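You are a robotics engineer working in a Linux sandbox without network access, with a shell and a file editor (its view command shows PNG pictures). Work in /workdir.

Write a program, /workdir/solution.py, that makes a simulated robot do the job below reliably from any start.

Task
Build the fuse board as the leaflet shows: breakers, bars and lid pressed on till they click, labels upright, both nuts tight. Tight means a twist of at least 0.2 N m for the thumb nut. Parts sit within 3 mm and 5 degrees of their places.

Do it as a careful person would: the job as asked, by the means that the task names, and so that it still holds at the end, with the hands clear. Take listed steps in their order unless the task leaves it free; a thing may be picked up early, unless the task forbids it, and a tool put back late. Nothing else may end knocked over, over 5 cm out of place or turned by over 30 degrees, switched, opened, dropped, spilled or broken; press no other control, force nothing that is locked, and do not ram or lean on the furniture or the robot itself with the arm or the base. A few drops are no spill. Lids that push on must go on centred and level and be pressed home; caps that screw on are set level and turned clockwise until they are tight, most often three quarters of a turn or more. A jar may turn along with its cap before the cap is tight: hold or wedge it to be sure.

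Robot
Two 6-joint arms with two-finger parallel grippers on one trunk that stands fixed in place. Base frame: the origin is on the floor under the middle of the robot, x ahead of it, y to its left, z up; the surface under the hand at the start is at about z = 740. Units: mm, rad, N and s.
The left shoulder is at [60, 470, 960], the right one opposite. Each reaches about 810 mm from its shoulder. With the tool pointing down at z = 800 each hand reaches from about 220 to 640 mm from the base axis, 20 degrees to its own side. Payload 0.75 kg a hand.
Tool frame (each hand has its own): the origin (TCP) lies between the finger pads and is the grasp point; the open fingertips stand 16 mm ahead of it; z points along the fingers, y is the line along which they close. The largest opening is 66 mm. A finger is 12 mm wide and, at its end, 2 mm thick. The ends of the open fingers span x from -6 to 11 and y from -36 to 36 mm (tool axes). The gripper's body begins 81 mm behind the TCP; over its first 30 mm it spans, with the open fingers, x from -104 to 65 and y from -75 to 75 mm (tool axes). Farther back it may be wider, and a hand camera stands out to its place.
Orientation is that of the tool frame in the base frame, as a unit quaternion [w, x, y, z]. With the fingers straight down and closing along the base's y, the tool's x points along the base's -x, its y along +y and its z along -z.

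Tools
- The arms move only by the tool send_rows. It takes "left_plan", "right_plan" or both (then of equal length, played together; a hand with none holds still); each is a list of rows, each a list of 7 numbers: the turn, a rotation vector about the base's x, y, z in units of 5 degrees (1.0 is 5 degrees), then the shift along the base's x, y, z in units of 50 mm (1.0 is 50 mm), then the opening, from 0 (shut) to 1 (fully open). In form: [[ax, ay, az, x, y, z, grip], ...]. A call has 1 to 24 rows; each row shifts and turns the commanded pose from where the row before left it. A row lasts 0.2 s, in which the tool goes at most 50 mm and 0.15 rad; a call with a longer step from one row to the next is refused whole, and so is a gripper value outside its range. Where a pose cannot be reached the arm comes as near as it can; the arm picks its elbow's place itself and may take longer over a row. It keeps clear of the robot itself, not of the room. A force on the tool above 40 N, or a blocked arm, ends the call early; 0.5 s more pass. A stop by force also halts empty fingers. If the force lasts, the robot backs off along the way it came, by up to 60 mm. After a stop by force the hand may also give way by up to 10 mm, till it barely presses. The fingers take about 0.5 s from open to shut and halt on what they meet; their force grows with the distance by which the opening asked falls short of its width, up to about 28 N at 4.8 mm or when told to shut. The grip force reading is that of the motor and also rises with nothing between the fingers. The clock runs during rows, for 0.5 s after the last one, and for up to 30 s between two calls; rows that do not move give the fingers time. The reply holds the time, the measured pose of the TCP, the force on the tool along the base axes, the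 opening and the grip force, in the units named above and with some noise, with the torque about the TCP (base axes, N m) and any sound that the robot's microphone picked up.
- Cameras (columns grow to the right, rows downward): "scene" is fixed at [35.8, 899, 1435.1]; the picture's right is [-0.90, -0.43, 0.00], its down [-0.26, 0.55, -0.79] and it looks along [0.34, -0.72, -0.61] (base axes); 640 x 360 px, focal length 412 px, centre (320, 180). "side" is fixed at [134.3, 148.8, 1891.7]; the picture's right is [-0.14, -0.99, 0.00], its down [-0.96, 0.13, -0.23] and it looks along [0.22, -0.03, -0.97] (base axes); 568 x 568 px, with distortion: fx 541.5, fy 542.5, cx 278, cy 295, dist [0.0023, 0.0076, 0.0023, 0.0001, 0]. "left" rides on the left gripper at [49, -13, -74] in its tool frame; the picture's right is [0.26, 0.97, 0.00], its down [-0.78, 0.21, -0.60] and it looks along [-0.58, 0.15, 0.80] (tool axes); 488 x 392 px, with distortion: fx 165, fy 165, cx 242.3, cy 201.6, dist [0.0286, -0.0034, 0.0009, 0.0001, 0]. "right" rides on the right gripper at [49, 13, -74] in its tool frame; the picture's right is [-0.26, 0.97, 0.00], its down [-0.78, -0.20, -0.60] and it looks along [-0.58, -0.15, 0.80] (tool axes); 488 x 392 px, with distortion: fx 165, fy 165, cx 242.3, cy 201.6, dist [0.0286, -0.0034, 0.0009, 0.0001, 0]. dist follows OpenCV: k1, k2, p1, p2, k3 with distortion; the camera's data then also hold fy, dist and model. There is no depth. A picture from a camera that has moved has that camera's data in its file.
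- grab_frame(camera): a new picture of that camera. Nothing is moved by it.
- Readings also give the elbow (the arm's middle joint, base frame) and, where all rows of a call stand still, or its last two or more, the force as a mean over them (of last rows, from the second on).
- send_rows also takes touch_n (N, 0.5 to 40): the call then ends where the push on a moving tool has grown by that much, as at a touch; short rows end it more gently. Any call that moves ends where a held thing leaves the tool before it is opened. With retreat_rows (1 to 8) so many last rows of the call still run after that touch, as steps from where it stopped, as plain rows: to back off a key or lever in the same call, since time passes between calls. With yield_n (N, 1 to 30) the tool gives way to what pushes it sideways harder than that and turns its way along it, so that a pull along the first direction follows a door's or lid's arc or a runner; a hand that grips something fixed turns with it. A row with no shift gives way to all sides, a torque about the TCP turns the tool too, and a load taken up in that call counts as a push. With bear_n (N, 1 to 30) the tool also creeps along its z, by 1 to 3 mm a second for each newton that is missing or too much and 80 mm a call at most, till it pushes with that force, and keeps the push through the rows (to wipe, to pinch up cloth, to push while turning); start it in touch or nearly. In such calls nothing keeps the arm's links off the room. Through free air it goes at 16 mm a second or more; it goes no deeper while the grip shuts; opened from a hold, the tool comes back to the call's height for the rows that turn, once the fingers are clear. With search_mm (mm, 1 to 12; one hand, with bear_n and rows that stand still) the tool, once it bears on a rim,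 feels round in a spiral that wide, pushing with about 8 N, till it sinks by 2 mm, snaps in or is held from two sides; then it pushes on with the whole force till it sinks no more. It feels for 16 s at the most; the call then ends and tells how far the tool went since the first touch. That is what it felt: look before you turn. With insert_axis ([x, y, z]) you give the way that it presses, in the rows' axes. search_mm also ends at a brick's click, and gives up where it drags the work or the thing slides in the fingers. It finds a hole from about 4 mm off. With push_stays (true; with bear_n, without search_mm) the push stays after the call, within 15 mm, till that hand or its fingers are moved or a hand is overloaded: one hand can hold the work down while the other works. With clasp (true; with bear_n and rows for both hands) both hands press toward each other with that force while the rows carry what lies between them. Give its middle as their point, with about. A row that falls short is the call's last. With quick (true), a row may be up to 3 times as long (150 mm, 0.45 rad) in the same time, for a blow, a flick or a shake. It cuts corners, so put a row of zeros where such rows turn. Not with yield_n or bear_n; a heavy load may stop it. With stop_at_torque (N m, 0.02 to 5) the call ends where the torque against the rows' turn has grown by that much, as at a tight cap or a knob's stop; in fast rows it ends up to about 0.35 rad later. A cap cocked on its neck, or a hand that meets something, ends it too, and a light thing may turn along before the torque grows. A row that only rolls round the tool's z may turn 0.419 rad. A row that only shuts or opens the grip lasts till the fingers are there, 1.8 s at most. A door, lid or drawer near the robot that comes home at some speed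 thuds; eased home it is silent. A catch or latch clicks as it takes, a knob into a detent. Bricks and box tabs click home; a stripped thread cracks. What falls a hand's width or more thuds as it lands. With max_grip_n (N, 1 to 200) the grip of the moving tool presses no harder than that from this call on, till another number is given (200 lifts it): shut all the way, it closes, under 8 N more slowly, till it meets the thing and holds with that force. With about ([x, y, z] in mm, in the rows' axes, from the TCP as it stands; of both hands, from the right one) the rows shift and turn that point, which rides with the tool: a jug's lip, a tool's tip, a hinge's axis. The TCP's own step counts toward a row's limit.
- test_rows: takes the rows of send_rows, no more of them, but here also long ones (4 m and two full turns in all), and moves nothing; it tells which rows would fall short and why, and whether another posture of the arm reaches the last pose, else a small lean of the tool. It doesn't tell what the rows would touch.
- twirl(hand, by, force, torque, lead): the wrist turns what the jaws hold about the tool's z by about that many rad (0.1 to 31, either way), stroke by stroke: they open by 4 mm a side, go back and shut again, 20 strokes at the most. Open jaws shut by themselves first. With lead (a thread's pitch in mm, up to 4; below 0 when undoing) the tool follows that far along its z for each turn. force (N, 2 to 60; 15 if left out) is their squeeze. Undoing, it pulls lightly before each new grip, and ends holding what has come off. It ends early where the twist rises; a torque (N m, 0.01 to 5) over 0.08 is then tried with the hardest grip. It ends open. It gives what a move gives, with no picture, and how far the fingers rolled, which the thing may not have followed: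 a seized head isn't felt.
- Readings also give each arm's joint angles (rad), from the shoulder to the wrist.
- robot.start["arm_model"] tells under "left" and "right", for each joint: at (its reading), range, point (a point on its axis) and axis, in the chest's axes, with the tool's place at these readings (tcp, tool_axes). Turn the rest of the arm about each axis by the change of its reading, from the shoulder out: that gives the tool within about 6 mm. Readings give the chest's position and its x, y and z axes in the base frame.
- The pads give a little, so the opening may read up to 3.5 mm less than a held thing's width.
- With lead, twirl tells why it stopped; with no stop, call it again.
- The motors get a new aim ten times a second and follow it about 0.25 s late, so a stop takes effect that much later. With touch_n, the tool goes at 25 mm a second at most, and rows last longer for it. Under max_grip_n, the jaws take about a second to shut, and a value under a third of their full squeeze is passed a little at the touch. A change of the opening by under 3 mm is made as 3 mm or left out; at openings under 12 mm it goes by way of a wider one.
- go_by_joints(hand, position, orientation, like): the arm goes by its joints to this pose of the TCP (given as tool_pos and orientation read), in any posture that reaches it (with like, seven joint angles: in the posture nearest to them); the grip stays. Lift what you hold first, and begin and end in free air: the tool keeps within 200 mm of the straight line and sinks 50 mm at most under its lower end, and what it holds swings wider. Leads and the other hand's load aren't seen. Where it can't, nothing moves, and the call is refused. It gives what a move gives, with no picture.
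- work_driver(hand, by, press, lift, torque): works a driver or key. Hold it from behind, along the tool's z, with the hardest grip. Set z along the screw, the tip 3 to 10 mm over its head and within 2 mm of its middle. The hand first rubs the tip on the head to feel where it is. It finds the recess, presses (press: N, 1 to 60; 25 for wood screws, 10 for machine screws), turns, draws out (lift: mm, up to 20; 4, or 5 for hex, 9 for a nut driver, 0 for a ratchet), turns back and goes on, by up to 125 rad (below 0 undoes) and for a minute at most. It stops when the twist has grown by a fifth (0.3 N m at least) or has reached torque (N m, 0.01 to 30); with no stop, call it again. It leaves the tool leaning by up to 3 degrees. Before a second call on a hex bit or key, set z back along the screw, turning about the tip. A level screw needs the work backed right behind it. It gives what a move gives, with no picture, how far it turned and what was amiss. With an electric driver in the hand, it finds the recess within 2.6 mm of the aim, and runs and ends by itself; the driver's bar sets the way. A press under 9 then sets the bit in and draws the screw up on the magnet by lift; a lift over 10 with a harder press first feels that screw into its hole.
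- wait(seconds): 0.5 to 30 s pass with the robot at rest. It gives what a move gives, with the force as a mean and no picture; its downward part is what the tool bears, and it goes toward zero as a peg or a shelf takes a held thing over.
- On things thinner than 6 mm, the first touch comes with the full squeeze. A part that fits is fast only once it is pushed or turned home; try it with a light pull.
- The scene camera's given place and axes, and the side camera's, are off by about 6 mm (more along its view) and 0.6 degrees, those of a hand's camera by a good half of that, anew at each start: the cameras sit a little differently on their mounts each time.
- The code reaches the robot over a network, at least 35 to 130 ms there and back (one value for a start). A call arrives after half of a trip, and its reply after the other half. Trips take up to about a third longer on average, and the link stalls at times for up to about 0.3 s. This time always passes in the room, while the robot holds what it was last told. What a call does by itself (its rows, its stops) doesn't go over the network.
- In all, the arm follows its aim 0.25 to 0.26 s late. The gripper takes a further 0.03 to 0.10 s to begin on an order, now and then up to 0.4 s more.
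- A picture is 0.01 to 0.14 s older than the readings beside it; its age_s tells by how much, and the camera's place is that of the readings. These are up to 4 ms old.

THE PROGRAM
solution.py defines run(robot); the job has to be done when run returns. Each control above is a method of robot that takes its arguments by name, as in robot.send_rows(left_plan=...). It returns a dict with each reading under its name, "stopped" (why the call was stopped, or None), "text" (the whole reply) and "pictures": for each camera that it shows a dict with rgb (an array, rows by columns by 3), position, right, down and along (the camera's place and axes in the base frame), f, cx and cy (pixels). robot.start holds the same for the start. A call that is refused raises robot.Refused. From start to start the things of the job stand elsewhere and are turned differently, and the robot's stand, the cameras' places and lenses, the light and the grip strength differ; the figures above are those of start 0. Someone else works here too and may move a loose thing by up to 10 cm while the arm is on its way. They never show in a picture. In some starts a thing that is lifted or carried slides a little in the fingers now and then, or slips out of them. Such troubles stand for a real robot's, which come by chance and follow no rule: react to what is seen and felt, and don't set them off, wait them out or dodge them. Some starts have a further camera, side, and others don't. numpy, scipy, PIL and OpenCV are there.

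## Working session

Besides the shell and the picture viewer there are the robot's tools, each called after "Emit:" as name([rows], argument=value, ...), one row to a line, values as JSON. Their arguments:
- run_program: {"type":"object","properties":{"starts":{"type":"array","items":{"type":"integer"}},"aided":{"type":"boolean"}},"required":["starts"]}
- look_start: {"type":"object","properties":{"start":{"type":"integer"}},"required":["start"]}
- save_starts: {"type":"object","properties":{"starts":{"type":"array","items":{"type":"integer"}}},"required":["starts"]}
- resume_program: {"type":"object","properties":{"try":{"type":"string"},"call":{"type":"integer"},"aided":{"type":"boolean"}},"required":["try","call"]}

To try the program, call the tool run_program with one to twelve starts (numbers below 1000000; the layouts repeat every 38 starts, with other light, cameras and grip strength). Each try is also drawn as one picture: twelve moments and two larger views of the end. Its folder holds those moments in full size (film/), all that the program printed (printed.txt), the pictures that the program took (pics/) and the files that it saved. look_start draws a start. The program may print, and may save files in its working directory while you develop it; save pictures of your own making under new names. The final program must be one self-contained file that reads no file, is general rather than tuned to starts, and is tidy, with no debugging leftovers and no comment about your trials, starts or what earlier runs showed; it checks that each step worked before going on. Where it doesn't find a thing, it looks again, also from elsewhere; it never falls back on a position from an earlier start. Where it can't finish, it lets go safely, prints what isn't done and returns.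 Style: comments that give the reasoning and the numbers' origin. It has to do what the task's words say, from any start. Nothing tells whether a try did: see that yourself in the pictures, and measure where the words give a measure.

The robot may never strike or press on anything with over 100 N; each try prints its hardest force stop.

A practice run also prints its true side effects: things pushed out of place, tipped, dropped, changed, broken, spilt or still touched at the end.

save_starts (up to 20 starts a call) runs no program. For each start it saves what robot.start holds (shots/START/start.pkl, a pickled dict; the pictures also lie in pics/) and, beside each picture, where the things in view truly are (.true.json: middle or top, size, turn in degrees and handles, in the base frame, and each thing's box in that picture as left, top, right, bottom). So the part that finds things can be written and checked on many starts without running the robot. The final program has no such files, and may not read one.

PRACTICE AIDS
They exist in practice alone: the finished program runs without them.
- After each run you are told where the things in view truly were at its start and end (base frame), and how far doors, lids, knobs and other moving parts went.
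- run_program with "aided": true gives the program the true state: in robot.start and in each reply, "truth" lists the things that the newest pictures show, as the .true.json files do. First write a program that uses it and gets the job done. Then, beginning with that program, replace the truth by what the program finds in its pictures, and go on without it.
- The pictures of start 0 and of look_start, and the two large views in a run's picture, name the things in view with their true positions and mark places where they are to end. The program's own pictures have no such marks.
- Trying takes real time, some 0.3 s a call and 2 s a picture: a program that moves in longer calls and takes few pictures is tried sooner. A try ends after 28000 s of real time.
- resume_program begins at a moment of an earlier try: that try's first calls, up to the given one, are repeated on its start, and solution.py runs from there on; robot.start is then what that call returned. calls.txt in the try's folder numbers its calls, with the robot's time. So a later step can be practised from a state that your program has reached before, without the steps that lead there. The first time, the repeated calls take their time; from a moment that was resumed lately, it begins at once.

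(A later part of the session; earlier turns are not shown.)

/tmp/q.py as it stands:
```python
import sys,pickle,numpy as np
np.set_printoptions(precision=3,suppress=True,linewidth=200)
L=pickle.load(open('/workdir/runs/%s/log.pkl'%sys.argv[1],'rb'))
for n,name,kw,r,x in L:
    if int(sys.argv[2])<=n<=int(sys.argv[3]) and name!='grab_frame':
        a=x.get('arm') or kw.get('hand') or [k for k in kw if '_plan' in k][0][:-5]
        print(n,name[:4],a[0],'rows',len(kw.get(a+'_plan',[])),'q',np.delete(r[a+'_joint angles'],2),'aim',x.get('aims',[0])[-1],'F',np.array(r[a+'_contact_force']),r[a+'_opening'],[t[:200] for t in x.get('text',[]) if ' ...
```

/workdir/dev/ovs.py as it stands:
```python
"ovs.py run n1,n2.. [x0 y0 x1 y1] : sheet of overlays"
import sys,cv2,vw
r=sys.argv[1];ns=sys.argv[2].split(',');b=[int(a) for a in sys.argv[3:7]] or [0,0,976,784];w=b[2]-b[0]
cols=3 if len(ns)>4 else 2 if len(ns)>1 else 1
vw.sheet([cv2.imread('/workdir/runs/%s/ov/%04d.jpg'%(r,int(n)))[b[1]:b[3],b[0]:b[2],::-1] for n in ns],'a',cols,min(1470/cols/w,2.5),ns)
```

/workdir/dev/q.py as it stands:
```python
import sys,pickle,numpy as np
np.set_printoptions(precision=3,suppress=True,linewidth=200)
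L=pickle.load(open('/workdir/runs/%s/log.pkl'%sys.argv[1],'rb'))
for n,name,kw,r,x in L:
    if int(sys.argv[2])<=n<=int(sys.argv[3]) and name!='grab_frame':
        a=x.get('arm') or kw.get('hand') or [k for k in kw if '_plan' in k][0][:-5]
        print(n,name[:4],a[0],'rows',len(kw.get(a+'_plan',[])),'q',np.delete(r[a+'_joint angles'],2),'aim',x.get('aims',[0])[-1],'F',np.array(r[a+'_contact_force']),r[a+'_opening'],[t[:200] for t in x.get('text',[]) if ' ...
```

```bash
cd /workdir; grep -E "twist|!!|screw|== " runs/015_start46/out.txt | cut -c1-150 | awk '$2!="twist" || $3>5.0' | head -70
```

```text
  31 == slide housing [-51.2   3.5  -0. ] t 62 [('earth', array([ -43.9, -417.8,    4.5])), ('main', array([ 121.8, -333.1,   17.5])), ('lid', array([
  67 == earth t 116 wall 232 wait 193 pics 24
  70 !! earth: the earth is not where it was
  72 !! earth: the earth is not where it was
 101 == cover t 175 wall 319 wait 274 pics 31
 122 == nut t 206 wall 371 wait 324 pics 37
 139   screw
 167     twist 5.35 F [-21.4  14.8   2.7] 25 deg lean 0 err [-0.1 -1.4  4.4] Mz 0.04 24.3
 168     twist 5.42 F [ 13.4 -11.1  -0.5] 25 deg lean 0 err [-0.4 -1.   4.2] Mz 0.04 24.3
 169     twist 5.49 F [-10.4   7.    5.5] 25 deg lean 0 err [-0.6 -0.5  4.1] Mz 0.02 24.3
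 170     twist 5.56 F [-22.5  15.4   6.2] 25 deg lean 0 err [-0.6 -0.1  4. ] Mz 0.04 24.3
 171     twist 5.62 F [-19.7  13.5  -0.4] 25 deg lean 0 err [-0.6 -0.2  4. ] Mz 0.04 24.3
 172     twist 5.69 F [ 15.2 -10.2   0.8] 25 deg lean 0 err [-0.3 -0.2  3.8] Mz -0.01 24.3
 173     twist 5.76 F [-16.7  10.9   7.9] 25 deg lean 0 err [ 0.4 -0.   3.9] Mz 0.03 24.3
 174     twist 5.83 F [ 20.2 -15.3   1.5] 25 deg lean 0 err [0.7 0.2 3.8] Mz 0.01 24.1
 175     twist 5.90 F [-14.8  12.5   2.9] 25 deg lean 0 err [ 1.2 -0.2  3.8] Mz 0.05 24.1
 176     twist 5.97 F [-2.8  4.6  1.4] 25 deg lean 1 err [ 1.3 -0.4  3.7] Mz 0.12 24.1
 177     twist 6.04 F [11.7 -8.9  8.3] 25 deg lean 0 err [ 1.7 -0.8  3.3] Mz 0.33 24.3
 179     twist 6.11 F [ 11.8 -11.    0.9] 25 deg lean 1 err [-1.1 -3.2  2.2] Mz 0.11 24.1
 180     twist 6.18 F [-4.8 -1.   4.3] 25 deg lean 1 err [-5.1 -7.8  2.2] Mz 0.06 20.5
 182 !! nut: the fingers missed the nut
 182   screw
 186     twist 6.18 F [-16.9  10.7   2.7] 25 deg lean 1 err [-1.3 -4.3  1. ] Mz 0.22 23.9
 187     twist 6.25 F [-14.5   3.9   7. ] 25 deg lean 1 err [-7.5 -8.4  0.9] Mz -0.14 19.1
 189 !! nut: the fingers missed the nut
 189   screw
 193     twist 6.25 F [-2.8 -2.5 -5.6] 25 deg lean 1 err [-1.5 -6.2  6.6] Mz 0.22 23.9
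 194     twist 6.32 F [ 16.3 -18.8   2.8] 25 deg lean 1 err [-6.9 -9.5  6.6] Mz 0.18 21.1
 196 !! nut: the fingers missed the nut
 196   screw
 200     twist 6.32 F [ 0.6 -0.2 11.4] 25 deg lean 2 err [ 2.2 -2.6 12.4] Mz 0.04 0.0
 201 !! nut: the left arm can not reach there
 201   screw
 205     twist 6.32 F [ 17.7 -16.5  -4.3] 25 deg lean 16 err [ 0.2  0.8 -2.7] Mz 0.30 24.8
 206     twist 6.39 F [ 17.2 -14.4  -3.3] 25 deg lean 15 err [-0.2  1.1 -2.6] Mz 0.34 24.8
 208 == nut t 389 wall 717 wait 662 pics 48
 283 !! nut: the nut does not go into its seat
 309   screw
 344     twist 5.56 F [ 9.8  7.4 -4.1] 25 deg lean 1 err [-0.4 -0.9 -4.4] Mz 0.05 24.3
 345     twist 5.62 F [18.9 12.3 -4.4] 25 deg lean 1 err [-1.1 -0.3 -2.6] Mz 0.06 24.3
 346     twist 5.69 F [11.   8.5 -6.1] 25 deg lean 1 err [-1.3 -0.5 -4.3] Mz 0.09 24.3
 347     twist 5.76 F [19.9 14.4 -3.8] 25 deg lean 1 err [-1.4  0.2 -4.3] Mz 0.08 24.3
 348     twist 5.83 F [21.  16.  -3.8] 25 deg lean 1 err [-1.4  0.3 -3.5] Mz 0.05 24.3
 349     twist 5.90 F [-6.4 -2.7 -8.1] 25 deg lean 1 err [-1.5  1.6  0. ] Mz 0.12 24.3
 350     twist 5.97 F [19.8 14.6 -4.7] 25 deg lean 1 err [-2.   2.2 -2.8] Mz 0.23 24.5
 351     twist 6.04 F [ 2.8  5.4 -5.2] 25 deg lean 2 err [-1.9  7.3 -0.1] Mz 0.22 23.0
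 353     twist 6.11 F [10.5  5.9 15.3] 25 deg lean 1 err [-0.5 -0.3  3. ] Mz 0.42 24.5
 354     twist 6.18 F [ 7.6  4.  14.8] 25 deg lean 1 err [-1.1 -2.1  2.6] Mz 0.20 23.6
 355     twist 6.25 F [-29.4 -20.9   6.8] 25 deg lean 1 err [-3.2 -0.5  2.2] Mz -0.06 16.6
 357 !! nut: the fingers missed the nut
 357   screw
 361     twist 6.25 F [11.   7.5  6. ] 30 deg lean 1 err [-0.1  2.1 -1.6] Mz 0.23 24.8
 362     twist 6.33 F [ 1.   0.8 -8. ] 30 deg lean 1 err [ 0.   0.3 -0.6] Mz 0.22 24.8
 363     twist 6.42 F [-2.5 -2.5  0.7] 30 deg lean 1 err [ 1.6 -0.5 -1.3] Mz 0.26 24.8
 364     twist 6.50 F [-6.9 -6.3 -8.1] 25 deg lean 1 err [-0.8 -1.  -0.6] Mz 0.32 24.8
 365 !! nut: the right arm can not reach there
 365   screw
 365 == slide cover [39.9 -7.   0. ] t 668 [('main', array([ 145.4, -333.9,   13.5]))]
 365 !! mat: no hand can drag the cover
 365 == slide cover [39.9 -7.   0. ] t 668 [('main', array([ 145.4, -333.9,   13.5]))]
 365 !! mat: no hand can drag the cover
 365 == slide cover [39.9 -7.   0. ] t 668 [('main', array([ 145.4, -333.9,   13.5]))]
 365 !! mat: no hand can drag the cover
 365 == slide cover [39.9 -7.   0. ] t 668 [('main', array([ 145.4, -333.9,   13.5]))]
 365 !! mat: no hand can drag the cover
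 365 == slide cover [39.9 -7.   0. ] t 668 [('main', array([ 145.4, -333.9,   13.5]))]
 365 !! mat: no hand can drag the cover
 365 == slide cover [39.9 -7.   0. ] t 668 [('main', array([ 145.4, -333.9,   13.5]))]
 365 !! mat: no hand can drag the cover
 365 == slide cover [39.9 -7.   0. ] t 668 [('main', array([ 145.4, -333.9,   13.5]))]
```

```bash
cd /workdir; cat src/40_arm.py; ./py dev/q.py 015_start46 198 201;./py dev/q.py 015_start46 361 366; ./py dev/q.py 015_start52 331 335
```

```text
# ---------------------------------------------------------------- the arms

# Links (mm) as robot.start["arm_model"] gives them: the elbow is 300 along and 60 off the upper arm.
SHOULDER, ELBOW, FOREARM, HAND = np.array([60, 470, 960.]), np.array([60, 0, 300.]), 300, 199.7
TOOL_AXES = np.array([[0, 0, 1.], [0, 1, 0], [-1, 0, 0]])
# The joints' ranges less a margin. The elbow is straight at 0.2 rad and the wrist at 0, where neither steers.
LOWEST = np.array([-1.2, -1.6, 0.42, -2.2, 0.22, -2.95])
HIGHEST = np.array([1.9, 1.19, 2.75, 2.2, 2.1, 2.95])
OPEN = 66
# The middle of what the pads hold, in the tool's frame: near the fingertips, which meet first.
PADS, FINGERTIP = np.array([2, 0, 10.]), np.array([2.6, 0, 15.75])
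# Beyond its lasting offset, a joint lies about this far (rad) off its reading: an encoder's step.
WANDER = 0.0015


def spin(axis, angle):
    """Matrices of turns about x, y or z (0, 1, 2)."""
    R = np.zeros(np.shape(angle) + (3, 3))
    a, b = (axis + 1) % 3, (axis + 2) % 3
    R[..., axis, axis] = 1
    R[..., a, a] = R[..., b, b] = np.cos(angle)
    R[..., b, a] = np.sin(angle)
    R[..., a, b] = -R[..., b, a]
    return R


class Tool(Frame):
    """The true pose of a hand. Each joint lies off its reading by a lasting offset and by a smaller part, its
    wander, which changes as the arm moves; the pictures correct both."""

    def __init__(self, side, base):
        self.side, self.parent = side, base
        self.shoulder = SHOULDER * (1, -side, 1)
        self.q, self.offset, self.wander = np.zeros((3, 6))
        self.known = None, None

    def chain(self, q):
        """The tool's pose in the base frame at joint angles q, the joints' axes and a point on each."""
        s, q = self.side, np.moveaxis(q, -1, 0)
        swivel = spin(2, s * q[0])
        upper = swivel @ spin(1, q[1])
        fore = upper @ spin(1, q[2] - np.pi / 2)
        rolled = fore @ spin(0, s * q[3])
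        hand = rolled @ spin(1, q[4])
        elbow = self.shoulder + upper @ ELBOW
        wrist = elbow + fore[..., 0] * FOREARM
        T = pose(hand @ spin(0, s * q[5]) @ TOOL_AXES, wrist + hand[..., 0] * HAND)
        axes = s * swivel[..., 2], swivel[..., 1], swivel[..., 1], s * fore[..., 0], rolled[..., 1], s * hand[..., 0]
        return T, axes, (self.shoulder, self.shoulder, elbow, wrist, wrist, wrist)

    def solve(self, T):
        """Joint angles, elbow up, for poses in the base frame. Out of reach the elbow comes out straight."""
        s, upper = self.side, norm(ELBOW)
        wrist = T[..., :3, 3] - HAND * T[..., :3, 2] - self.shoulder
        far, yaw = norm(wrist, axis=-1), np.arctan2(wrist[..., 1], wrist[..., 0])
        rise = np.arcsin(wrist[..., 2] / far)
        near_angle = np.arccos(np.clip((upper ** 2 + far ** 2 - FOREARM ** 2) / (2 * upper * far), -1, 1))
        far_angle = np.arccos(np.clip((FOREARM ** 2 + far ** 2 - upper ** 2) / (2 * FOREARM * far), -1, 1))
        lean, pitch = np.pi / 2 - rise - near_angle - np.arctan2(ELBOW[0], ELBOW[2]), far_angle - rise
        M = (spin(2, yaw) @ spin(1, pitch)).swapaxes(-1, -2) @ T[..., :3, :3] @ TOOL_AXES.T
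        return np.stack([s * yaw, lean, pitch + np.pi / 2 - lean, s * np.arctan2(M[..., 1, 0], -M[..., 2, 0]),
                         np.arccos(np.clip(M[..., 0, 0], -1, 1)), s * np.arctan2(M[..., 0, 1], M[..., 0, 2])], -1)

    @property
    def local(self):
        q = self.q + self.offset + self.wander
        if self.known[0] != q.tobytes():
            self.known = q.tobytes(), self.chain(q)
        return self.known[1][0]

    def correct(self, step):
        self.offset, self.wander = self.offset + step[:6], self.wander + step[6:]

    @property
    def mean(self):
        return self.offset, self.wander

    @mean.setter
    def mean(self, value):
        self.offset, self.wander = value

    def twists(self):
        _, axes, points = self.chain(self.q + self.offset + self.wander)
        axes = np.array(axes) @ self.parent.T[:3, :3].T
        return np.tile(np.c_[np.cross(place(self.parent.T, np.array(points)), axes), axes].T, 2)

    def at(self, q):
        """Where the hand truly is when its joints read q."""
        return self.parent.T @ self.chain(q + self.offset + self.wander)[0]

    def joints(self, T):
        """What the joints must read for the hand to be truly at T."""
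        return self.solve(inv(self.parent.T) @ T) - self.offset - self.wander

    def margin(self, q):
        """How far, in rad, readings q are from the nearest limit; below zero they are beyond it."""
        true = q + self.offset + self.wander
        # A nearly straight wrist has to roll far for a small move, so its margin counts half.
        return np.minimum((np.minimum(q, true) - LOWEST) * (1, 1, 1, 1, 0.5, 1), HIGHEST - q).min(-1)

    def slack(self, T, rise=0):
        """The margin at many poses and straight above them, where it may be a little less; and a cost for pushing
        there. The commands for a push lie further out, where a stretched elbow or shoulder has no range left."""
        wrists = T[:, :3, 3] - HAND * T[:, :3, 2] - place(self.parent.T, self.shoulder)
        (slack, weak), near = np.full((2, len(T)), -1.0), norm(wrists, axis=1) < norm(ELBOW) + FOREARM + 10
        low, high = self.joints(T[near]), self.joints(shifted(T[near], Z * rise))
        slack[near] = np.minimum(self.margin(low), self.margin(high) + 0.05) - (np.abs(high - low).max(1) > 1.2)
        weak[near] = 12 * np.maximum(1.05 - low[:, 2], 0) + 40 * np.maximum(low[:, 1] - 1.12, 0)
        return slack, weak


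def read_pose(reply, name):
    w, x, y, z = reply[name + '_orientation']
    return pose(Rotation.from_quat([x, y, z, w]).as_matrix(), reply[name + '_tool_pos'])


def read_joints(reply, name):
    """The six joints that move; the third of the seven readings is a dummy."""
    return np.delete(np.array(reply[name + '_joint angles'], float), 2)
199 send l rows 7 q [ 0.648  1.107  0.41  -0.017  1.639  2.459] aim [ 0.649  1.058  0.455 -0.019  1.607  2.462] F [ 3.4 -1.5  0.5] 36.0 []
200 send l rows 6 q [ 0.648  1.107  0.421 -0.016  1.627  2.023] aim [ 0.647  1.1    0.462 -0.014  1.601  2.019] F [ 0.6 -0.2 11.4] 0.0 []
201 send l rows 2 q [ 0.646  1.1    0.435 -0.017  1.611  2.023] aim [ 0.647  1.1    0.462 -0.014  1.601  2.019] F [ 16.4 -11.6   5.7] 35.6 []
361 send r rows 6 q [ 0.616  1.18   0.342  0.019  1.618 -0.522] aim [ 0.615  1.16   0.345  0.02   1.62  -0.509] F [11.   7.5  6. ] 24.8 []
362 send r rows 4 q [0.613 1.169 0.358 0.026 1.613 0.005] aim [0.61  1.118 0.345 0.025 1.62  0.015] F [ 1.   0.8 -8. ] 24.8 []
363 send r rows 4 q [0.611 1.18  0.344 0.023 1.616 0.531] aim [0.61  1.156 0.345 0.024 1.62  0.538] F [-2.5 -2.5  0.7] 24.8 []
364 send r rows 4 q [0.613 1.176 0.347 0.021 1.627 0.956] aim [0.614 1.118 0.359 0.025 1.62  0.974] F [-6.9 -6.3 -8.1] 24.8 []
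365 send r rows 2 q [0.613 1.166 0.37  0.026 1.609 0.972] aim [0.614 1.118 0.359 0.025 1.62  0.974] F [17.4 12.8 -2.8] 35.8 []
366 send r rows 14 q [ 0.08  -0.394  2.044  0.002  1.478  0.136] aim [ 0.076 -0.414  2.051 -0.002  1.473  0.126] F [8.5 1.1 4.1] 65.9 []
331 send l rows 15 q [0.684 1.127 0.469 0.108 1.494 2.272] aim [0.689 1.122 0.474 0.108 1.462 2.283] F [-27.6  25.2   9.4] 9.6 []
334 send l rows 2 q [0.682 1.122 0.482 0.108 1.489 2.272] aim [0.689 1.122 0.474 0.108 1.462 2.283] F [ 3.7 -3.4  1.3] 16.6 []
335 send l rows 4 q [0.682 1.14  0.393 0.108 1.574 2.279] aim [0.685 1.122 0.35  0.107 1.603 2.286] F [ 4.1 -3.3 -1.8] 16.6 []
```

```bash
cd /workdir; tail -5 runs/015_start40/printed.txt | cut -c1-400; ls runs/015_start40/film | head -30; grep -E "pull|slid|==|!!" runs/015_start46/out.txt | cut -c1-190 | uniq | head -24;  grep -E "pull|slid|==|!!" runs/015_start53/out.txt | cut -c1-190 | uniq | head -34
```

```text
    def alarm(*a): raise KeyboardInterrupt('watchdog')
                   ^^^^^^^^^^^^^^^^^^^^^^^^^^^^^^^^^^^
KeyboardInterrupt: watchdog

400 end t 774 wall 1500 wait 1294 pics 90
00_0s.png
01_23s.png
02_77s.png
03_103s.png
04_134s.png
05_192s.png
06_243s.png
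07_337s.png
08_417s.png
09_520s.png
10_720s.png
11_775s.png
  31 == slide housing [-51.2   3.5  -0. ] t 62 [('earth', array([ -43.9, -417.8,    4.5])), ('main', array([ 121.8, -333.1,   17.5])), ('lid', array([-167.1,  321.8,   12.3]))]
  39     pull [-8.   0.7 -9. ] F [31.6 12.6 -2.9] 17.6 mat [580.7  -4.8 747.2] yaw -0.4 housing [-0.2 -0.1 -0. ][-0.  -0.  -0.1]
  41     pull [-7.8  1.8 -9. ] F [30.7 11.5 -3.5] 17.6 mat [568.3  -8.9 747.4] yaw 0.0 housing [-1.  -0.9  0. ][-0.  -0.   0.1]
  43     pull [-7.4  3.1 -9. ] F [29.5 10.4 -4.6] 17.6 mat [557.5 -11.5 747.6] yaw 0.5 housing [-1.7 -1.1  0. ][-0.  -0.   0.2]
  45     pull [-6.5  4.7 -9. ] F [28.2  7.9 -4.3] 17.6 mat [548.  -12.7 747.7] yaw 0.7 housing [-2.2 -1.3  0. ][-0.  -0.   0.2]
  47     pull [-8.1  8.8 -9. ] F [24.8  2.  -3.5] 17.6 mat [542.8 -13.3 747.7] yaw 1.1 housing [-2.4 -1.4  0. ][-0.  -0.   0.2]
  49     pull [-7.8 14.  -9. ] F [  1.2 -23.1   9.8] 17.6 mat [536.6 -11.2 747.7] yaw 1.4 housing [-2.5 -1.   0. ][-0.  -0.   0.2]
  51     pull [-9.5 17.6 -9. ] F [  1.  -25.5   7.8] 17.6 mat [536.1 -10.8 747.7] yaw 1.5 housing [-2.6 -0.7  0. ][-0.  -0.   0.2]
  53     pull [-10.8  21.4  -9. ] F [  0.8 -26.9   7.6] 17.6 mat [535.8 -10.7 747.8] yaw 1.4 housing [-2.6 -0.6  0. ][-0.  -0.   0.1]
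  55     pull [-11.6  25.5  -9. ] F [ 13.3 -17.4   0.7] 17.6 mat [534.8  -9.8 747.7] yaw 1.5 housing [-2.7 -0.4  0. ][-0.  -0.   0.1]
  67   slid, left [-2.9  8.8  0. ] yaw 1.6 housing [-3.1  0.1  0. ][-0. -0.  0.] table [46.4  3.3 -0.3][ 0.  -0.  -1.9]
  67 == earth t 116 wall 232 wait 193 pics 24
  70 !! earth: the earth is not where it was
  72 !! earth: the earth is not where it was
 101 == cover t 175 wall 319 wait 274 pics 31
 122 == nut t 206 wall 371 wait 324 pics 37
 182 !! nut: the fingers missed the nut
 189 !! nut: the fingers missed the nut
 196 !! nut: the fingers missed the nut
 201 !! nut: the left arm can not reach there
 208 == nut t 389 wall 717 wait 662 pics 48
 283 !! nut: the nut does not go into its seat
 357 !! nut: the fingers missed the nut
 365 !! nut: the right arm can not reach there
  36 == slide housing [-0.5 47.7 -0. ] t 74 [('main', array([ 126.9, -345.5,   14.3])), ('nut', array([ -66.6, -417.2,   -0.1]))]
  42     pull [-0.1  8.  -9. ] F [ 15.  -23.3  -3.3] 17.8 mat [530.7  52.6 747.7] yaw 0.4 housing [-0.1 -0.2 -0. ][ 0.  0. -0.]
  44     pull [ 1.2  7.9 -9. ] F [ 16.  -25.5  -3.6] 17.8 mat [525.3  65.9 747.2] yaw 0.7 housing [-0.5  0.3 -0. ][-0.   0.  -0.2]
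  46     pull [ 2.4  7.6 -9. ] F [ 13.2 -23.6  -3. ] 17.8 mat [522.4  75.4 747.3] yaw 0.5 housing [-0.7  0.7 -0. ][-0.   0.  -0.2]
  48     pull [ 3.6  7.1 -9. ] F [ 10.7 -25.4  -3.5] 17.8 mat [521.8  83.5 747.4] yaw 0.4 housing [-0.7  1.1 -0. ][-0.   0.  -0.2]
  50     pull [ 6.7 10.  -9. ] F [  2.8 -20.1  -3.8] 17.8 mat [521.9  87.7 747.4] yaw 0.3 housing [-0.8  1.4 -0. ][-0.   0.  -0.2]
  52     pull [ 9.9 12.6 -9. ] F [-10.2 -10.8  -5.2] 17.8 mat [524.5  93.  747.4] yaw 0.2 housing [-0.6  1.8 -0. ][-0.   0.  -0.1]
  62   slid, left [0.4 2.2 0. ] yaw 0.1 housing [ 0.1  3.  -0. ][-0.  0.  0.] table [  1.4 -46.1   0.3][-0.  -0.   0.3]
  62 == earth t 112 wall 198 wait 160 pics 21
 101 == cover t 181 wall 303 wait 262 pics 28
 121 == slide cover [  0.2 -45.    0. ] t 210 [('main', array([ 136.5, -360.5,   13.6])), ('nut', array([ -66.2, -463.4,    0.7]))]
 127     pull [ 0. -8. -9.] F [-20.2  30.5  13. ] 9.6 mat [530.4  97.9 747.6] yaw 0.1 housing [-0.1  3.1 -0.1][0. 0. 0.]
 129     pull [ -0.8 -12.   -9. ] F [-17.7  29.3   9.8] 9.6 mat [533.4  92.3 747.8] yaw -0.1 housing [ 0.4  2.7 -0.1][0.  0.  0.2]
 131     pull [ -2.4 -11.8  -9. ] F [-15.   29.9  11.5] 9.6 mat [536.5  81.4 748.1] yaw -0.0 housing [ 0.6  1.4 -0.1][0.  0.  0.4]
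 133     pull [ -4.4 -11.2  -9. ] F [-15.8  32.8  12.2] 9.6 mat [538.2  71.7 748.2] yaw 0.0 housing [ 0.8  1.2 -0.1][0.  0.  0.4]
 135     pull [ -7.9 -13.9  -9. ] F [-6.8 28.3 10.1] 9.6 mat [537.8  65.1 748.2] yaw 0.1 housing [ 0.8  1.1 -0.1][0.  0.  0.4]
 137     pull [-13.1 -15.1  -9. ] F [12.8 14.4  7.2] 9.6 mat [536.   58.6 748.2] yaw 0.0 housing [ 0.3  1.  -0.1][0.  0.  0.6]
 139     pull [-15.8 -18.   -9. ] F [ 2.2 27.2  8.7] 9.6 mat [536.   58.5 748.2] yaw 0.0 housing [-0.1  1.2 -0.1][0.  0.  0.6]
 149   slid, left [-4.7 -5.4 -0. ] yaw 0.1 housing [-1.1  0.7 -0.1][0.  0.  0.4] table [-3.3 -5.1 -0.4][-0.1  0.   0.5]
 150 !! The fuse board is built.
 150 !! end t 249 wall 439 wait 390 pics 45
```

```bash
cd /workdir; awk '($1>=64 && $1<=101) || ($1>=208 && $1<=250)' runs/015_start46/out.txt | grep -v "hold " | cut -c1-190 | head -100
```

```text
  64    look r fixed 0.76 hand [ 0.4 -0.6  0. ]  
  64     take main True [ 143.2 -335.    13.7] 148/164 gain 6455/2228 [-8.2 -3.8 -0.5][ 3.2 -0.7 -0.2]
  64   revisit
  67    look l fixed 0.70 hand [-0.8 -0.8 -0.5]  
  67     take lid True [-164.4  321.1   12.1] 49/64 gain 7572/5864 [ 4.  -1.8  0.1][-0.   0.4 -4. ]
  67   slid, left [-2.9  8.8  0. ] yaw 1.6 housing [-3.1  0.1  0. ][-0. -0.  0.] table [46.4  3.3 -0.3][ 0.  -0.  -1.9]
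  67 == earth t 116 wall 232 wait 193 pics 24
  67  pick earth right cost 28 at [ -19.1 -408.6    4. ] tilt 100 w 33 pad [-2.5  0.  16.7] lean 14 > 0 to [-193.9 -254.4    7. ] False
  70    look r fixed 0.63 hand [1.  0.5 0.4] earth 72/139 moved [-0.3  0.2 -0.9][-2.  -0.3  0.7] 
  70     take earth False [ -19.4 -408.4    3.1] 74/154 gain 544/991 [0. 0. 0.][0. 0. 0.]
  70     take earth True [ -29.4 -420.1   13.5] 99/155 gain 1752/1006 [0.7 3.  4. ][-12.6 -38.   -9.3]
  70 !! earth: the earth is not where it was
  70   recover
  70  pick earth right cost 28 at [ -29.4 -420.1   13.5] tilt 103 w 33 pad [-2.5  0.  16.7] lean 13 > 15 to [-170.3 -233.2    7. ] False
  72    look r fixed 0.48 hand [-1.4 -0.6  0. ] earth 109/142 moved [-4.6 -2.6 -9.9][-5.6  3.2  1.5] 
  72 !! earth: the earth is not where it was
  72   recover
  72  pick earth right cost 29 at [ -34.  -422.6    3.6] tilt 101 w 33 pad [-2.5  0.  16.7] lean 19 > 8 to [-148.8 -242.2    7. ] False
  74    look r fixed 0.51 hand [ 0.8 -0.8  0.7] earth 119/152 moved [ 0.1 -0.  -0.4][-2.1 -0.1 -0.6] 
  75     line err [-0.8  0.7 -1.3] 
  76     line err [-0.5 -0.3  1.7] 
  77     holds 32.9 32.6
  77   put
  79     register 2 True 0.59 [ 3.8  2.5 -0.1][-0.  -0.  -0.3] [ 1.5 -0.7  0. ][-0. -0.  1.]
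  79    look r fixed 0.55 hand [ 0.6  0.5 -1.6] earth 65/128 moved [ 0.6  0.7 -1.4][-0.8  0.2  0.2] 
  80     line err [-0.4 -0.3  0.7] 
  83     line err [0.8 0.4 4.2] 
  83  pick earth right cost 16 at [-155.8 -258.     7. ] tilt 90 w 55 pad [-2.5  0.  22. ] lean 45 > 45 to [ 61.4 -47.    7.1] True
  85     register 2 True 0.64 [2.8 0.5 0.1][-0.   0.  -0.2] [ 0.9 -0.4 -0. ][ 0.  -0.  -0.9]
  85    look r fixed 0.60 hand [ 3.7 -0.4  2.3] earth 168/201 moved [ 0.7  0.3 -0.5][ 0.4 -0.2 -0.2] 
  86     line err [ 1.3 -0.1  1.4] 
  87     line err [-1.  -0.4  2. ] 
  88     line err [-0.2 -0.   1.4] 
  89     holds 54.7 32.7
  91     register 2 True 0.61 [-1.8  0.8 -0. ][-0.  -0.  -0.2] [0.2 0.  0. ][0.  0.  0.1]
  91    look r fixed 0.61 hand [-4.  -1.8 -5.5] earth 87/151 moved [-4.1 -2.  -6.3][-0.4  0.3  0. ]  part [-3.3 -3.7 25.3][-0.1  0.4 -0.1]
  92     line err [0.1 1.5 0.9]  part [ 0.3  1.6 19.7][ 0.3  0.  -0.2]
  93    look r fixed 0.58 hand [-0.4  0.3 -0.6] earth 82/149 moved [-0.4  0.2 -0.6][ 0.1 -0.7  0.3]  part [-0.   1.6 19.2][ 0.4 -0.7  0.1]
  94     line err [ 0.2 -0.5 -1.8]  part [ 0.  -0.7 12. ][ 0.3 -0.7  0.2]
  95     line err [1.2 1.  2.8]  part [1.  0.8 1.9][ 0.1 -0.9  0. ]
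  96     press 12 F [0.2, 0.5, 11.0] z 36.1  part [1.1 1.4 1.4][ 0.2 -1.3 -0. ]
  97     press 20 F [5.5, 6.9, 15.5] z 35.8  part [0.5 1.  1.1][ 0.1 -1.3  0.1]
  98    >> ['heard: snap']
  98     press 28 F [4.5, 3.7, 19.9] z 35.1  part [-0.   0.5  0.4][-0.  -1.3  0. ]
 101     line err [-2.7 -3.1 -6.2] 
 101   inserted True
 101 == cover t 175 wall 319 wait 274 pics 31
 101  pick cover left cost 9 at [  1.6 315.   24.6] tilt 0 w 8 pad [54.8  0.  43. ] lean 23 > 23 to [-3.   1.3 30. ] True
 208     line err [-0.1  0.5  0.1] 
 208 == nut t 389 wall 717 wait 662 pics 48
 208  pick nut right cost 9 at [-173.6 -329.6    8.5] tilt 0 w 25 pad [ 0.   0.  10.5] lean 8 > 9 to [  -2.3 -122.9   68.4] True
 211    look r fixed 0.56 hand [-0.3  1.9  1.3] nut 74/84 moved [ 0.2 -0.2  0. ][-0.  -0.2  0.8] 
 212     line err [ 0.  -0.8 -0.3] 
 213     line err [-0.8 -0.7  0.1] 
 214     holds 24.8 33.1
 216    look r fixed 0.47 hand [-0.5 -0.2 -1.3] nut 55/77 moved [-0.5 -0.8 -1.3][-1.3  0.6 -0.1]  part [-1.2 -0.2 31.1][-1.4  0.7 -0.1]
 217     line err [-0.8  0.3 -0.9]  part [-0.7  0.6 19.7][-1.3  0.5 -0.1]
 218     register 5 True 0.61 [-3.3 -0.8 -0. ][-0. -0.  0.] [-0.4 -0.6  0. ][0.  0.1 0.3]
 218    look r fixed 0.59 hand [-1.6 -0.2 -2.7] nut 66/81 moved [-1.7 -0.8 -3.2][-1.9  0.5  0.2]  part [-4.8 -0.7 16.1][-3.1  0.9 -0.5]
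 219     line err [ 0.5  0.5 -1.6]  part [ 0.5  0.5 14. ][0.1 0.  0.1]
 220     line err [ 2.2  2.7 11.4]  part [ 2.4  2.8 12. ][ 0.8 -0.9  0.1]
 221     line err [ 0.2  0.7 -2.5]  part [-0.7 -0.9 18.1][ 0.9 -1.   0.2]
 222    look r fixed 0.49 hand [1.3 0.8 2.5] nut 44/76 moved [1.4 1.  3.4][-0.8  0.3 -0.2]  part [-0.2  0.3 21.4][ 0.1 -0.7  0. ]
 223     line err [0.6 0.7 1.6]  part [-0.2 -0.7 17.2][ 0.3 -0.9  0. ]
 224     line err [ 3.5  3.5 14.5]  part [ 2.7  2.3 15.2][ 1.7 -1.8 -0.1]
 225     line err [ 0.3  0.5 -1.9]  part [-1.7 -0.6 18.7][-0.2  0.4 -0.2]
 226    look r fixed 0.54 hand [ 0.3 -0.   0.2] nut 47/75 moved [0.5 0.2 1.2][-1.   0.6  0.1]  part [-1.5 -0.3 19.9][-1.2  1.  -0.1]
 227     line err [1.  1.  1.8]  part [-0.8  0.1 17.4][-1.2  0.4 -0. ]
 228     line err [0.6 1.  3.8]  part [-1.3  0.1 17.4][-0.9  0.3  0.1]
 229     line err [ 2.8  3.5 15.8]  part [ 1.1  2.8 16.4][ 0.1 -0.8  0.1]
 230     line err [ 1.4 -1.1 -0.7]  part [-0.2 -3.4 19.9][ 0.2 -0.6  0.1]
 231    look r fixed 0.48 hand [ 0.  -0.1  0. ] nut 50/74 moved [0.2 0.3 1.3][-2.1  0.9 -0.2]  part [-0.3 -3.1 21.1][-1.9  0.3 -0.1]
 232     line err [ 1.9 -1.1  2.7]  part [ 0.6 -3.1 18.3][-1.6 -0.2 -0.2]
 233     line err [ 2.6 -0.4  4.7]  part [ 1.2 -2.4 18.3][-1.4 -0.6 -0.4]
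 234     line err [ 4.1  2.1 17.3]  part [ 2.8  0.2 18. ][-0.3 -1.9 -0.7]
 235     line err [ 1.3  0.6 -0.8]  part [ 0.1  0.1 19.8][-0.2 -1.9 -0.8]
 236    look r fixed 0.46 hand [ 0.1 -0.1  0. ] nut 49/71 moved [0.3 0.  0.5][-1.1  0.4 -0.4]  part [ 0.9  0.2 20.4][-1.3 -1.5 -1.1]
 237     line err [-0.1  0.3  3.2]  part [-1.  -0.2 18.8][-0.1 -0.3 -0.2]
 238     line err [ 3.8  3.6 16.7]  part [ 3.   3.3 17.4][ 1.3 -1.6 -0.4]
 239     line err [-1.4 -0.3 -1.6]  part [-4.2 -2.1 19. ][ 1.4 -1.2 -0.3]
 240    look r fixed 0.46 hand [0.1 0.1 0.2] nut 50/70 moved [0.1 0.2 1.1][-1.5  0.3 -0.1]  part [-4.1 -2.  20.2][-0.1 -0.9 -0.4]
 241     line err [0.7 1.1 4.1]  part [-1.9 -0.5 19.7][ 0.4 -1.4 -0.3]
 242     line err [1.5 1.9 5.5]  part [-1.2  0.3 19.2][ 0.9 -1.7 -0.8]
 243     line err [ 3.2  3.7 18.1]  part [ 0.7  2.  18.8][ 1.8 -2.8 -1. ]
 244     line err [-2.2  0.3 -0.6]  part [-2.8 -1.8 19.9][-0.1  0.2 -0.2]
 245    look r fixed 0.48 hand [-0.1 -0.   0.4] nut 51/69 moved [-0.1  0.1  0.8][-0.6  0.1 -0. ]  part [-3.1 -1.7 20.9][-0.7  0.3 -0.2]
 246     line err [1.5 2.  4.7]  part [ 1.  -0.  20.3][-0.4 -0.  -0.3]
 247     line err [2.9 2.4 6.3]  part [ 2.5  0.5 20. ][ 0.4 -0.8 -0.7]
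 248     line err [ 4.3  3.3 19.3]  part [ 3.7  1.3 20. ][ 1.3 -2.1 -0.8]
 249     line err [1.4 0.2 0. ]  part [-0.3 -0.1 20.6][-0.  -0.2 -0.3]
 250    look r fixed 0.46 hand [ 0.  -0.  -0.2] nut 53/70 moved [0.1 0.1 0.1][-0.2 -0.   0. ]  part [ 0.1 -0.1 20.8][-0.3 -0.2 -0.2]
```

```bash
cd /workdir; ./py dev/ovs.py 015_start46 216,218,222,231,250,281 200 150 776 650;  awk '($1>=280 && $1<=309)' runs/015_start46/out.txt | cut -c1-190 | head -50
```

```text
 280    look r fixed 0.52 hand [0.1 0.  0.3] nut 55/73 moved [-0.1 -0.1  0.5][-2.7  1.1 -0.1]  part [-1.8 -3.7 21.2][-2.9  1.2  0.1]
 280     hold [-0.2 -0.1 -0.2][ 0.4 -2.9  0.2]  
 281     line err [ 1.7 -1.1  3.8]  part [-1.2 -3.4 19.4][ 0.1 -0.5 -0.1]
 282     line err [ 3.  -0.2  5.1]  part [ 0.  -2.4 18.7][ 0.6 -1.1 -0.2]
 283     line err [ 4.4  2.2 17. ]  part [ 1.4 -0.2 17.7][ 1.6 -2.5 -0.5]
 283 !! nut: the nut does not go into its seat
 283   recover
 286   put
 289     register 5 True 0.66 [ 1.  -1.3  0.1][ 0.   0.  -0.2] [-0.1 -0.   0. ][-0.1 -0.   1.1]
 289    look r fixed 0.66 hand [ 1.  -0.3  1.9] nut 60/71 moved [0.7 0.2 2.5][ 2.6  0.3 -0.6] 
 289     hold [-0.4 -0.1 -0.8][ 0.5 -2.   0.5] refused [-0. -0.  0.][ 0. -0.  0.] 
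 290     line err [-0.1 -1.3  3.3] 
 293     line err [ 0.  -1.3  0.3] 
 293  pick nut right cost 9 at [-210.6 -106.7    8.2] tilt 0 w 25 pad [ 0.   0.  10.5] lean 7 > 9 to [   2.8 -122.8   68.9] True
 295     register 5 True 0.66 [-1.1 -4.   0.1][-0.   0.   0.6] [-1.4 -0.1  0. ][-0.1 -0.  -0.1]
 295    look r fixed 0.66 hand [-1.2 -0.4 -1.5] nut 73/87 moved [-0.6  2.1  0.2][-0.  -0.3 -2.3] 
 296     line err [-1.5 -1.5 -0.2] 
 297     line err [-1.1  0.5 -0.1] 
 298     holds 24.8 32.8
 300    look r fixed 0.60 hand [-1.3 -0.9 -1. ] nut 57/78 moved [-1.2 -1.3 -0.5][-3.   0.  -0.3]  part [-1.7 -2.6 30.6][-3.3  0.4 -0.2]
 300     hold [-0.   0.1 -0.5][ 0.1 -2.   0.1]  
 301     line err [-0.6  0.1 -3. ]  part [-0.6  0.1 17.6][-0.1  0.2  0.1]
 302    look r fixed 0.55 hand [-0.  -0.1 -0.4] nut 63/79 moved [-0.  -0.2 -0.5][-0.9  0.  -0.1]  part [-0.6 -0.1 17.1][-1.   0.2 -0.1]
 302     hold [-0.1  0.   0.1][ 0.  -0.9  0.1]  
 303     line err [ 0.4 -0.3 -0.3]  part [ 0.4 -0.1 15.3][-1.   0.3 -0.1]
 304     line err [-0.4  0.6  6. ]  part [-0.4  0.7  6.6][-0.9  0.4 -0.2]
 305     press 5 F [-8.8, -5.6, 9.2] z 88.0  part [-0.5  0.8  6.7][-0.8  0.3 -0. ]
 308     line err [ 1.2 -1.  -1. ] 
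 308   inserted False
 309    look r fixed 0.57 hand [-0.3  0.2  0.1] nut 84/92 moved [-0.5  0.3  1.4][-3.  2. -1.] 
 309   lies_in True [-1.2  1.   8.4][-3.7  2.4 -1. ]
 309   screw[ WARN:0@0.026] global loadsave.cpp:275 findDecoder imread_('/workdir/runs/015_start46/ov/0281.jpg'): can't open/read file: check file path/integrity
Traceback (most recent call last):
  File "/workdir/dev/ovs.py", line 5, in <module>
    vw.sheet([cv2.imread('/workdir/runs/%s/ov/%04d.jpg'%(r,int(n)))[b[1]:b[3],b[0]:b[2],::-1] for n in ns],'a',cols,min(1470/cols/w,2.5),ns)
              ~~~~~~~~~~~~~~~~~~~~~~~~~~~~~~~~~~~~~~~~~~~~~~~~~~~~~^^^^^^^^^^^^^^^^^^^^^^^^^^
TypeError: 'NoneType' object is not subscriptable
```

View /workdir/v/a.png

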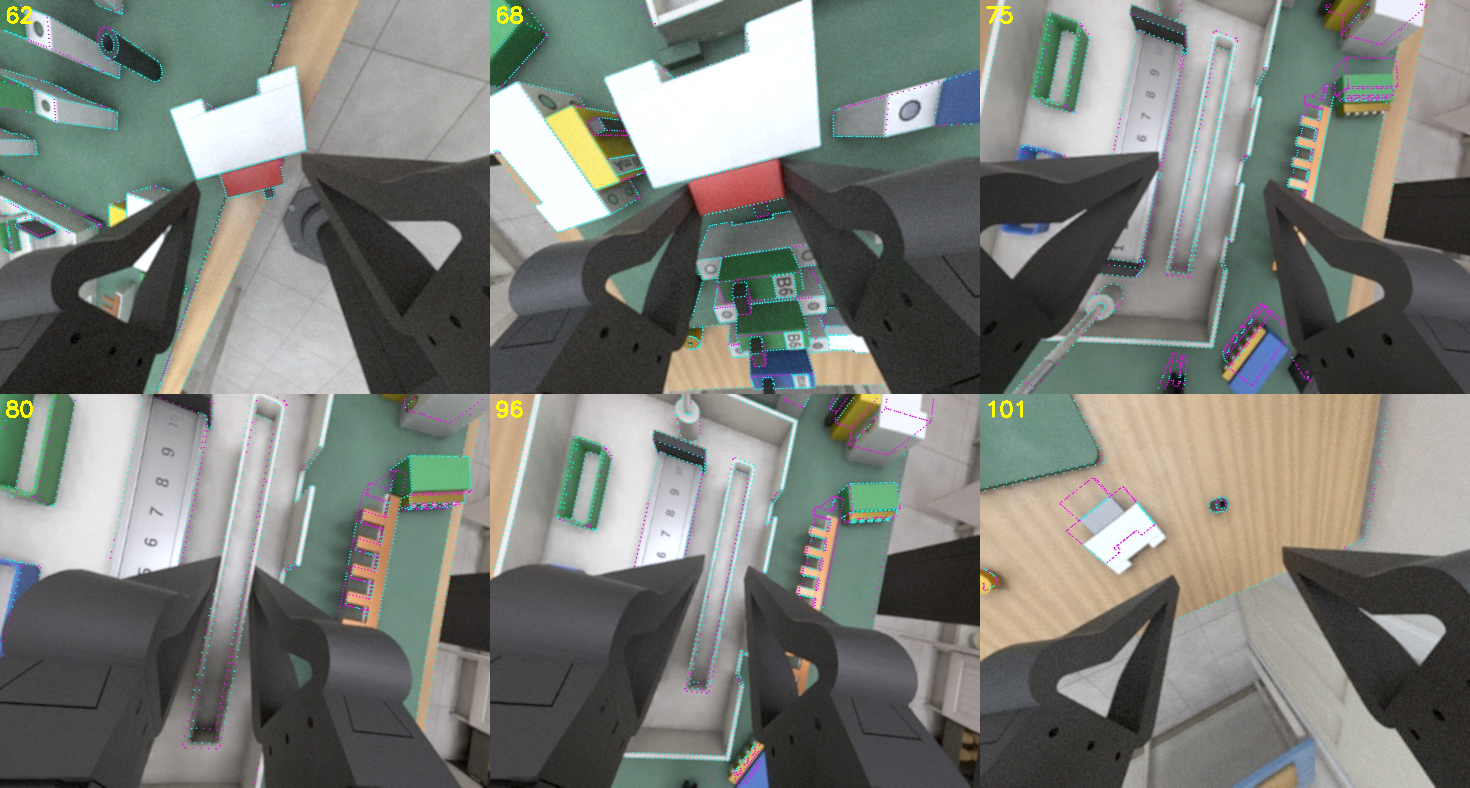

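```bash
cd /workdir; ./py dev/ovs.py 015_start46 216,218,222,231,280,302 200 150 776 650; ./py dev/q.py 015_start46 217 234
```

```text
217 send r rows 3 q [0.578 0.867 0.906 0.14  1.258 2.414] aim [0.575 0.864 0.892 0.14  1.267 2.412] F [3.7 4.1 3.5] 24.8 []
219 send r rows 7 q [0.559 0.857 0.941 0.187 1.199 2.367] aim [0.555 0.805 0.941 0.188 1.199 2.366] F [18.7 12.2 -2.2] 24.8 []
220 send r rows 6 q [0.559 0.855 0.956 0.195 1.168 2.36 ] aim [0.555 0.863 0.962 0.192 1.163 2.358] F [ 3.   3.1 12.7] 24.5 []
221 send r rows 4 q [0.555 0.826 0.99  0.195 1.161 2.354] aim [0.552 0.774 0.986 0.197 1.166 2.353] F [18.7 11.8 -1.2] 24.5 []
223 send r rows 4 q [0.553 0.826 1.007 0.197 1.143 2.349] aim [0.55  0.776 1.007 0.199 1.143 2.346] F [16.9 10.5 -1.9] 24.5 []
224 send r rows 7 q [0.552 0.82  1.026 0.215 1.1   2.335] aim [0.55  0.834 1.033 0.204 1.099 2.337] F [ 8.7  4.9 17.4] 24.5 []
225 send r rows 4 q [0.555 0.836 0.976 0.197 1.182 2.36 ] aim [0.556 0.82  0.975 0.197 1.178 2.358] F [-15.5 -10.3  -1.4] 24.5 []
227 send r rows 3 q [0.555 0.838 0.984 0.197 1.166 2.358] aim [0.554 0.827 0.986 0.2   1.167 2.353] F [3.4 0.4 2.9] 24.5 []
228 send r rows 4 q [0.555 0.833 0.995 0.201 1.155 2.351] aim [0.554 0.785 1.003 0.2   1.15  2.35 ] F [16.7 11.4 -1. ] 24.5 []
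229 send r rows 7 q [0.555 0.824 1.019 0.209 1.115 2.342] aim [0.551 0.84  1.026 0.205 1.109 2.339] F [ 1.1  1.4 14.6] 24.5 []
230 send r rows 3 q [0.545 0.805 1.042 0.215 1.115 2.33 ] aim [0.546 0.752 1.048 0.214 1.109 2.333] F [16.1 10.5 -3.7] 24.5 []
232 send r rows 4 q [0.546 0.805 1.051 0.213 1.098 2.33 ] aim [0.551 0.803 1.054 0.215 1.097 2.332] F [5.7 2.3 9.4] 24.5 []
233 send r rows 4 q [0.546 0.801 1.061 0.215 1.082 2.332] aim [0.553 0.804 1.069 0.216 1.079 2.334] F [12.9  4.9 12.9] 24.5 []
234 send r rows 7 q [0.546 0.791 1.089 0.225 1.035 2.321] aim [0.553 0.812 1.099 0.223 1.031 2.321] F [ 5.3  1.7 20. ] 24.5 []
```

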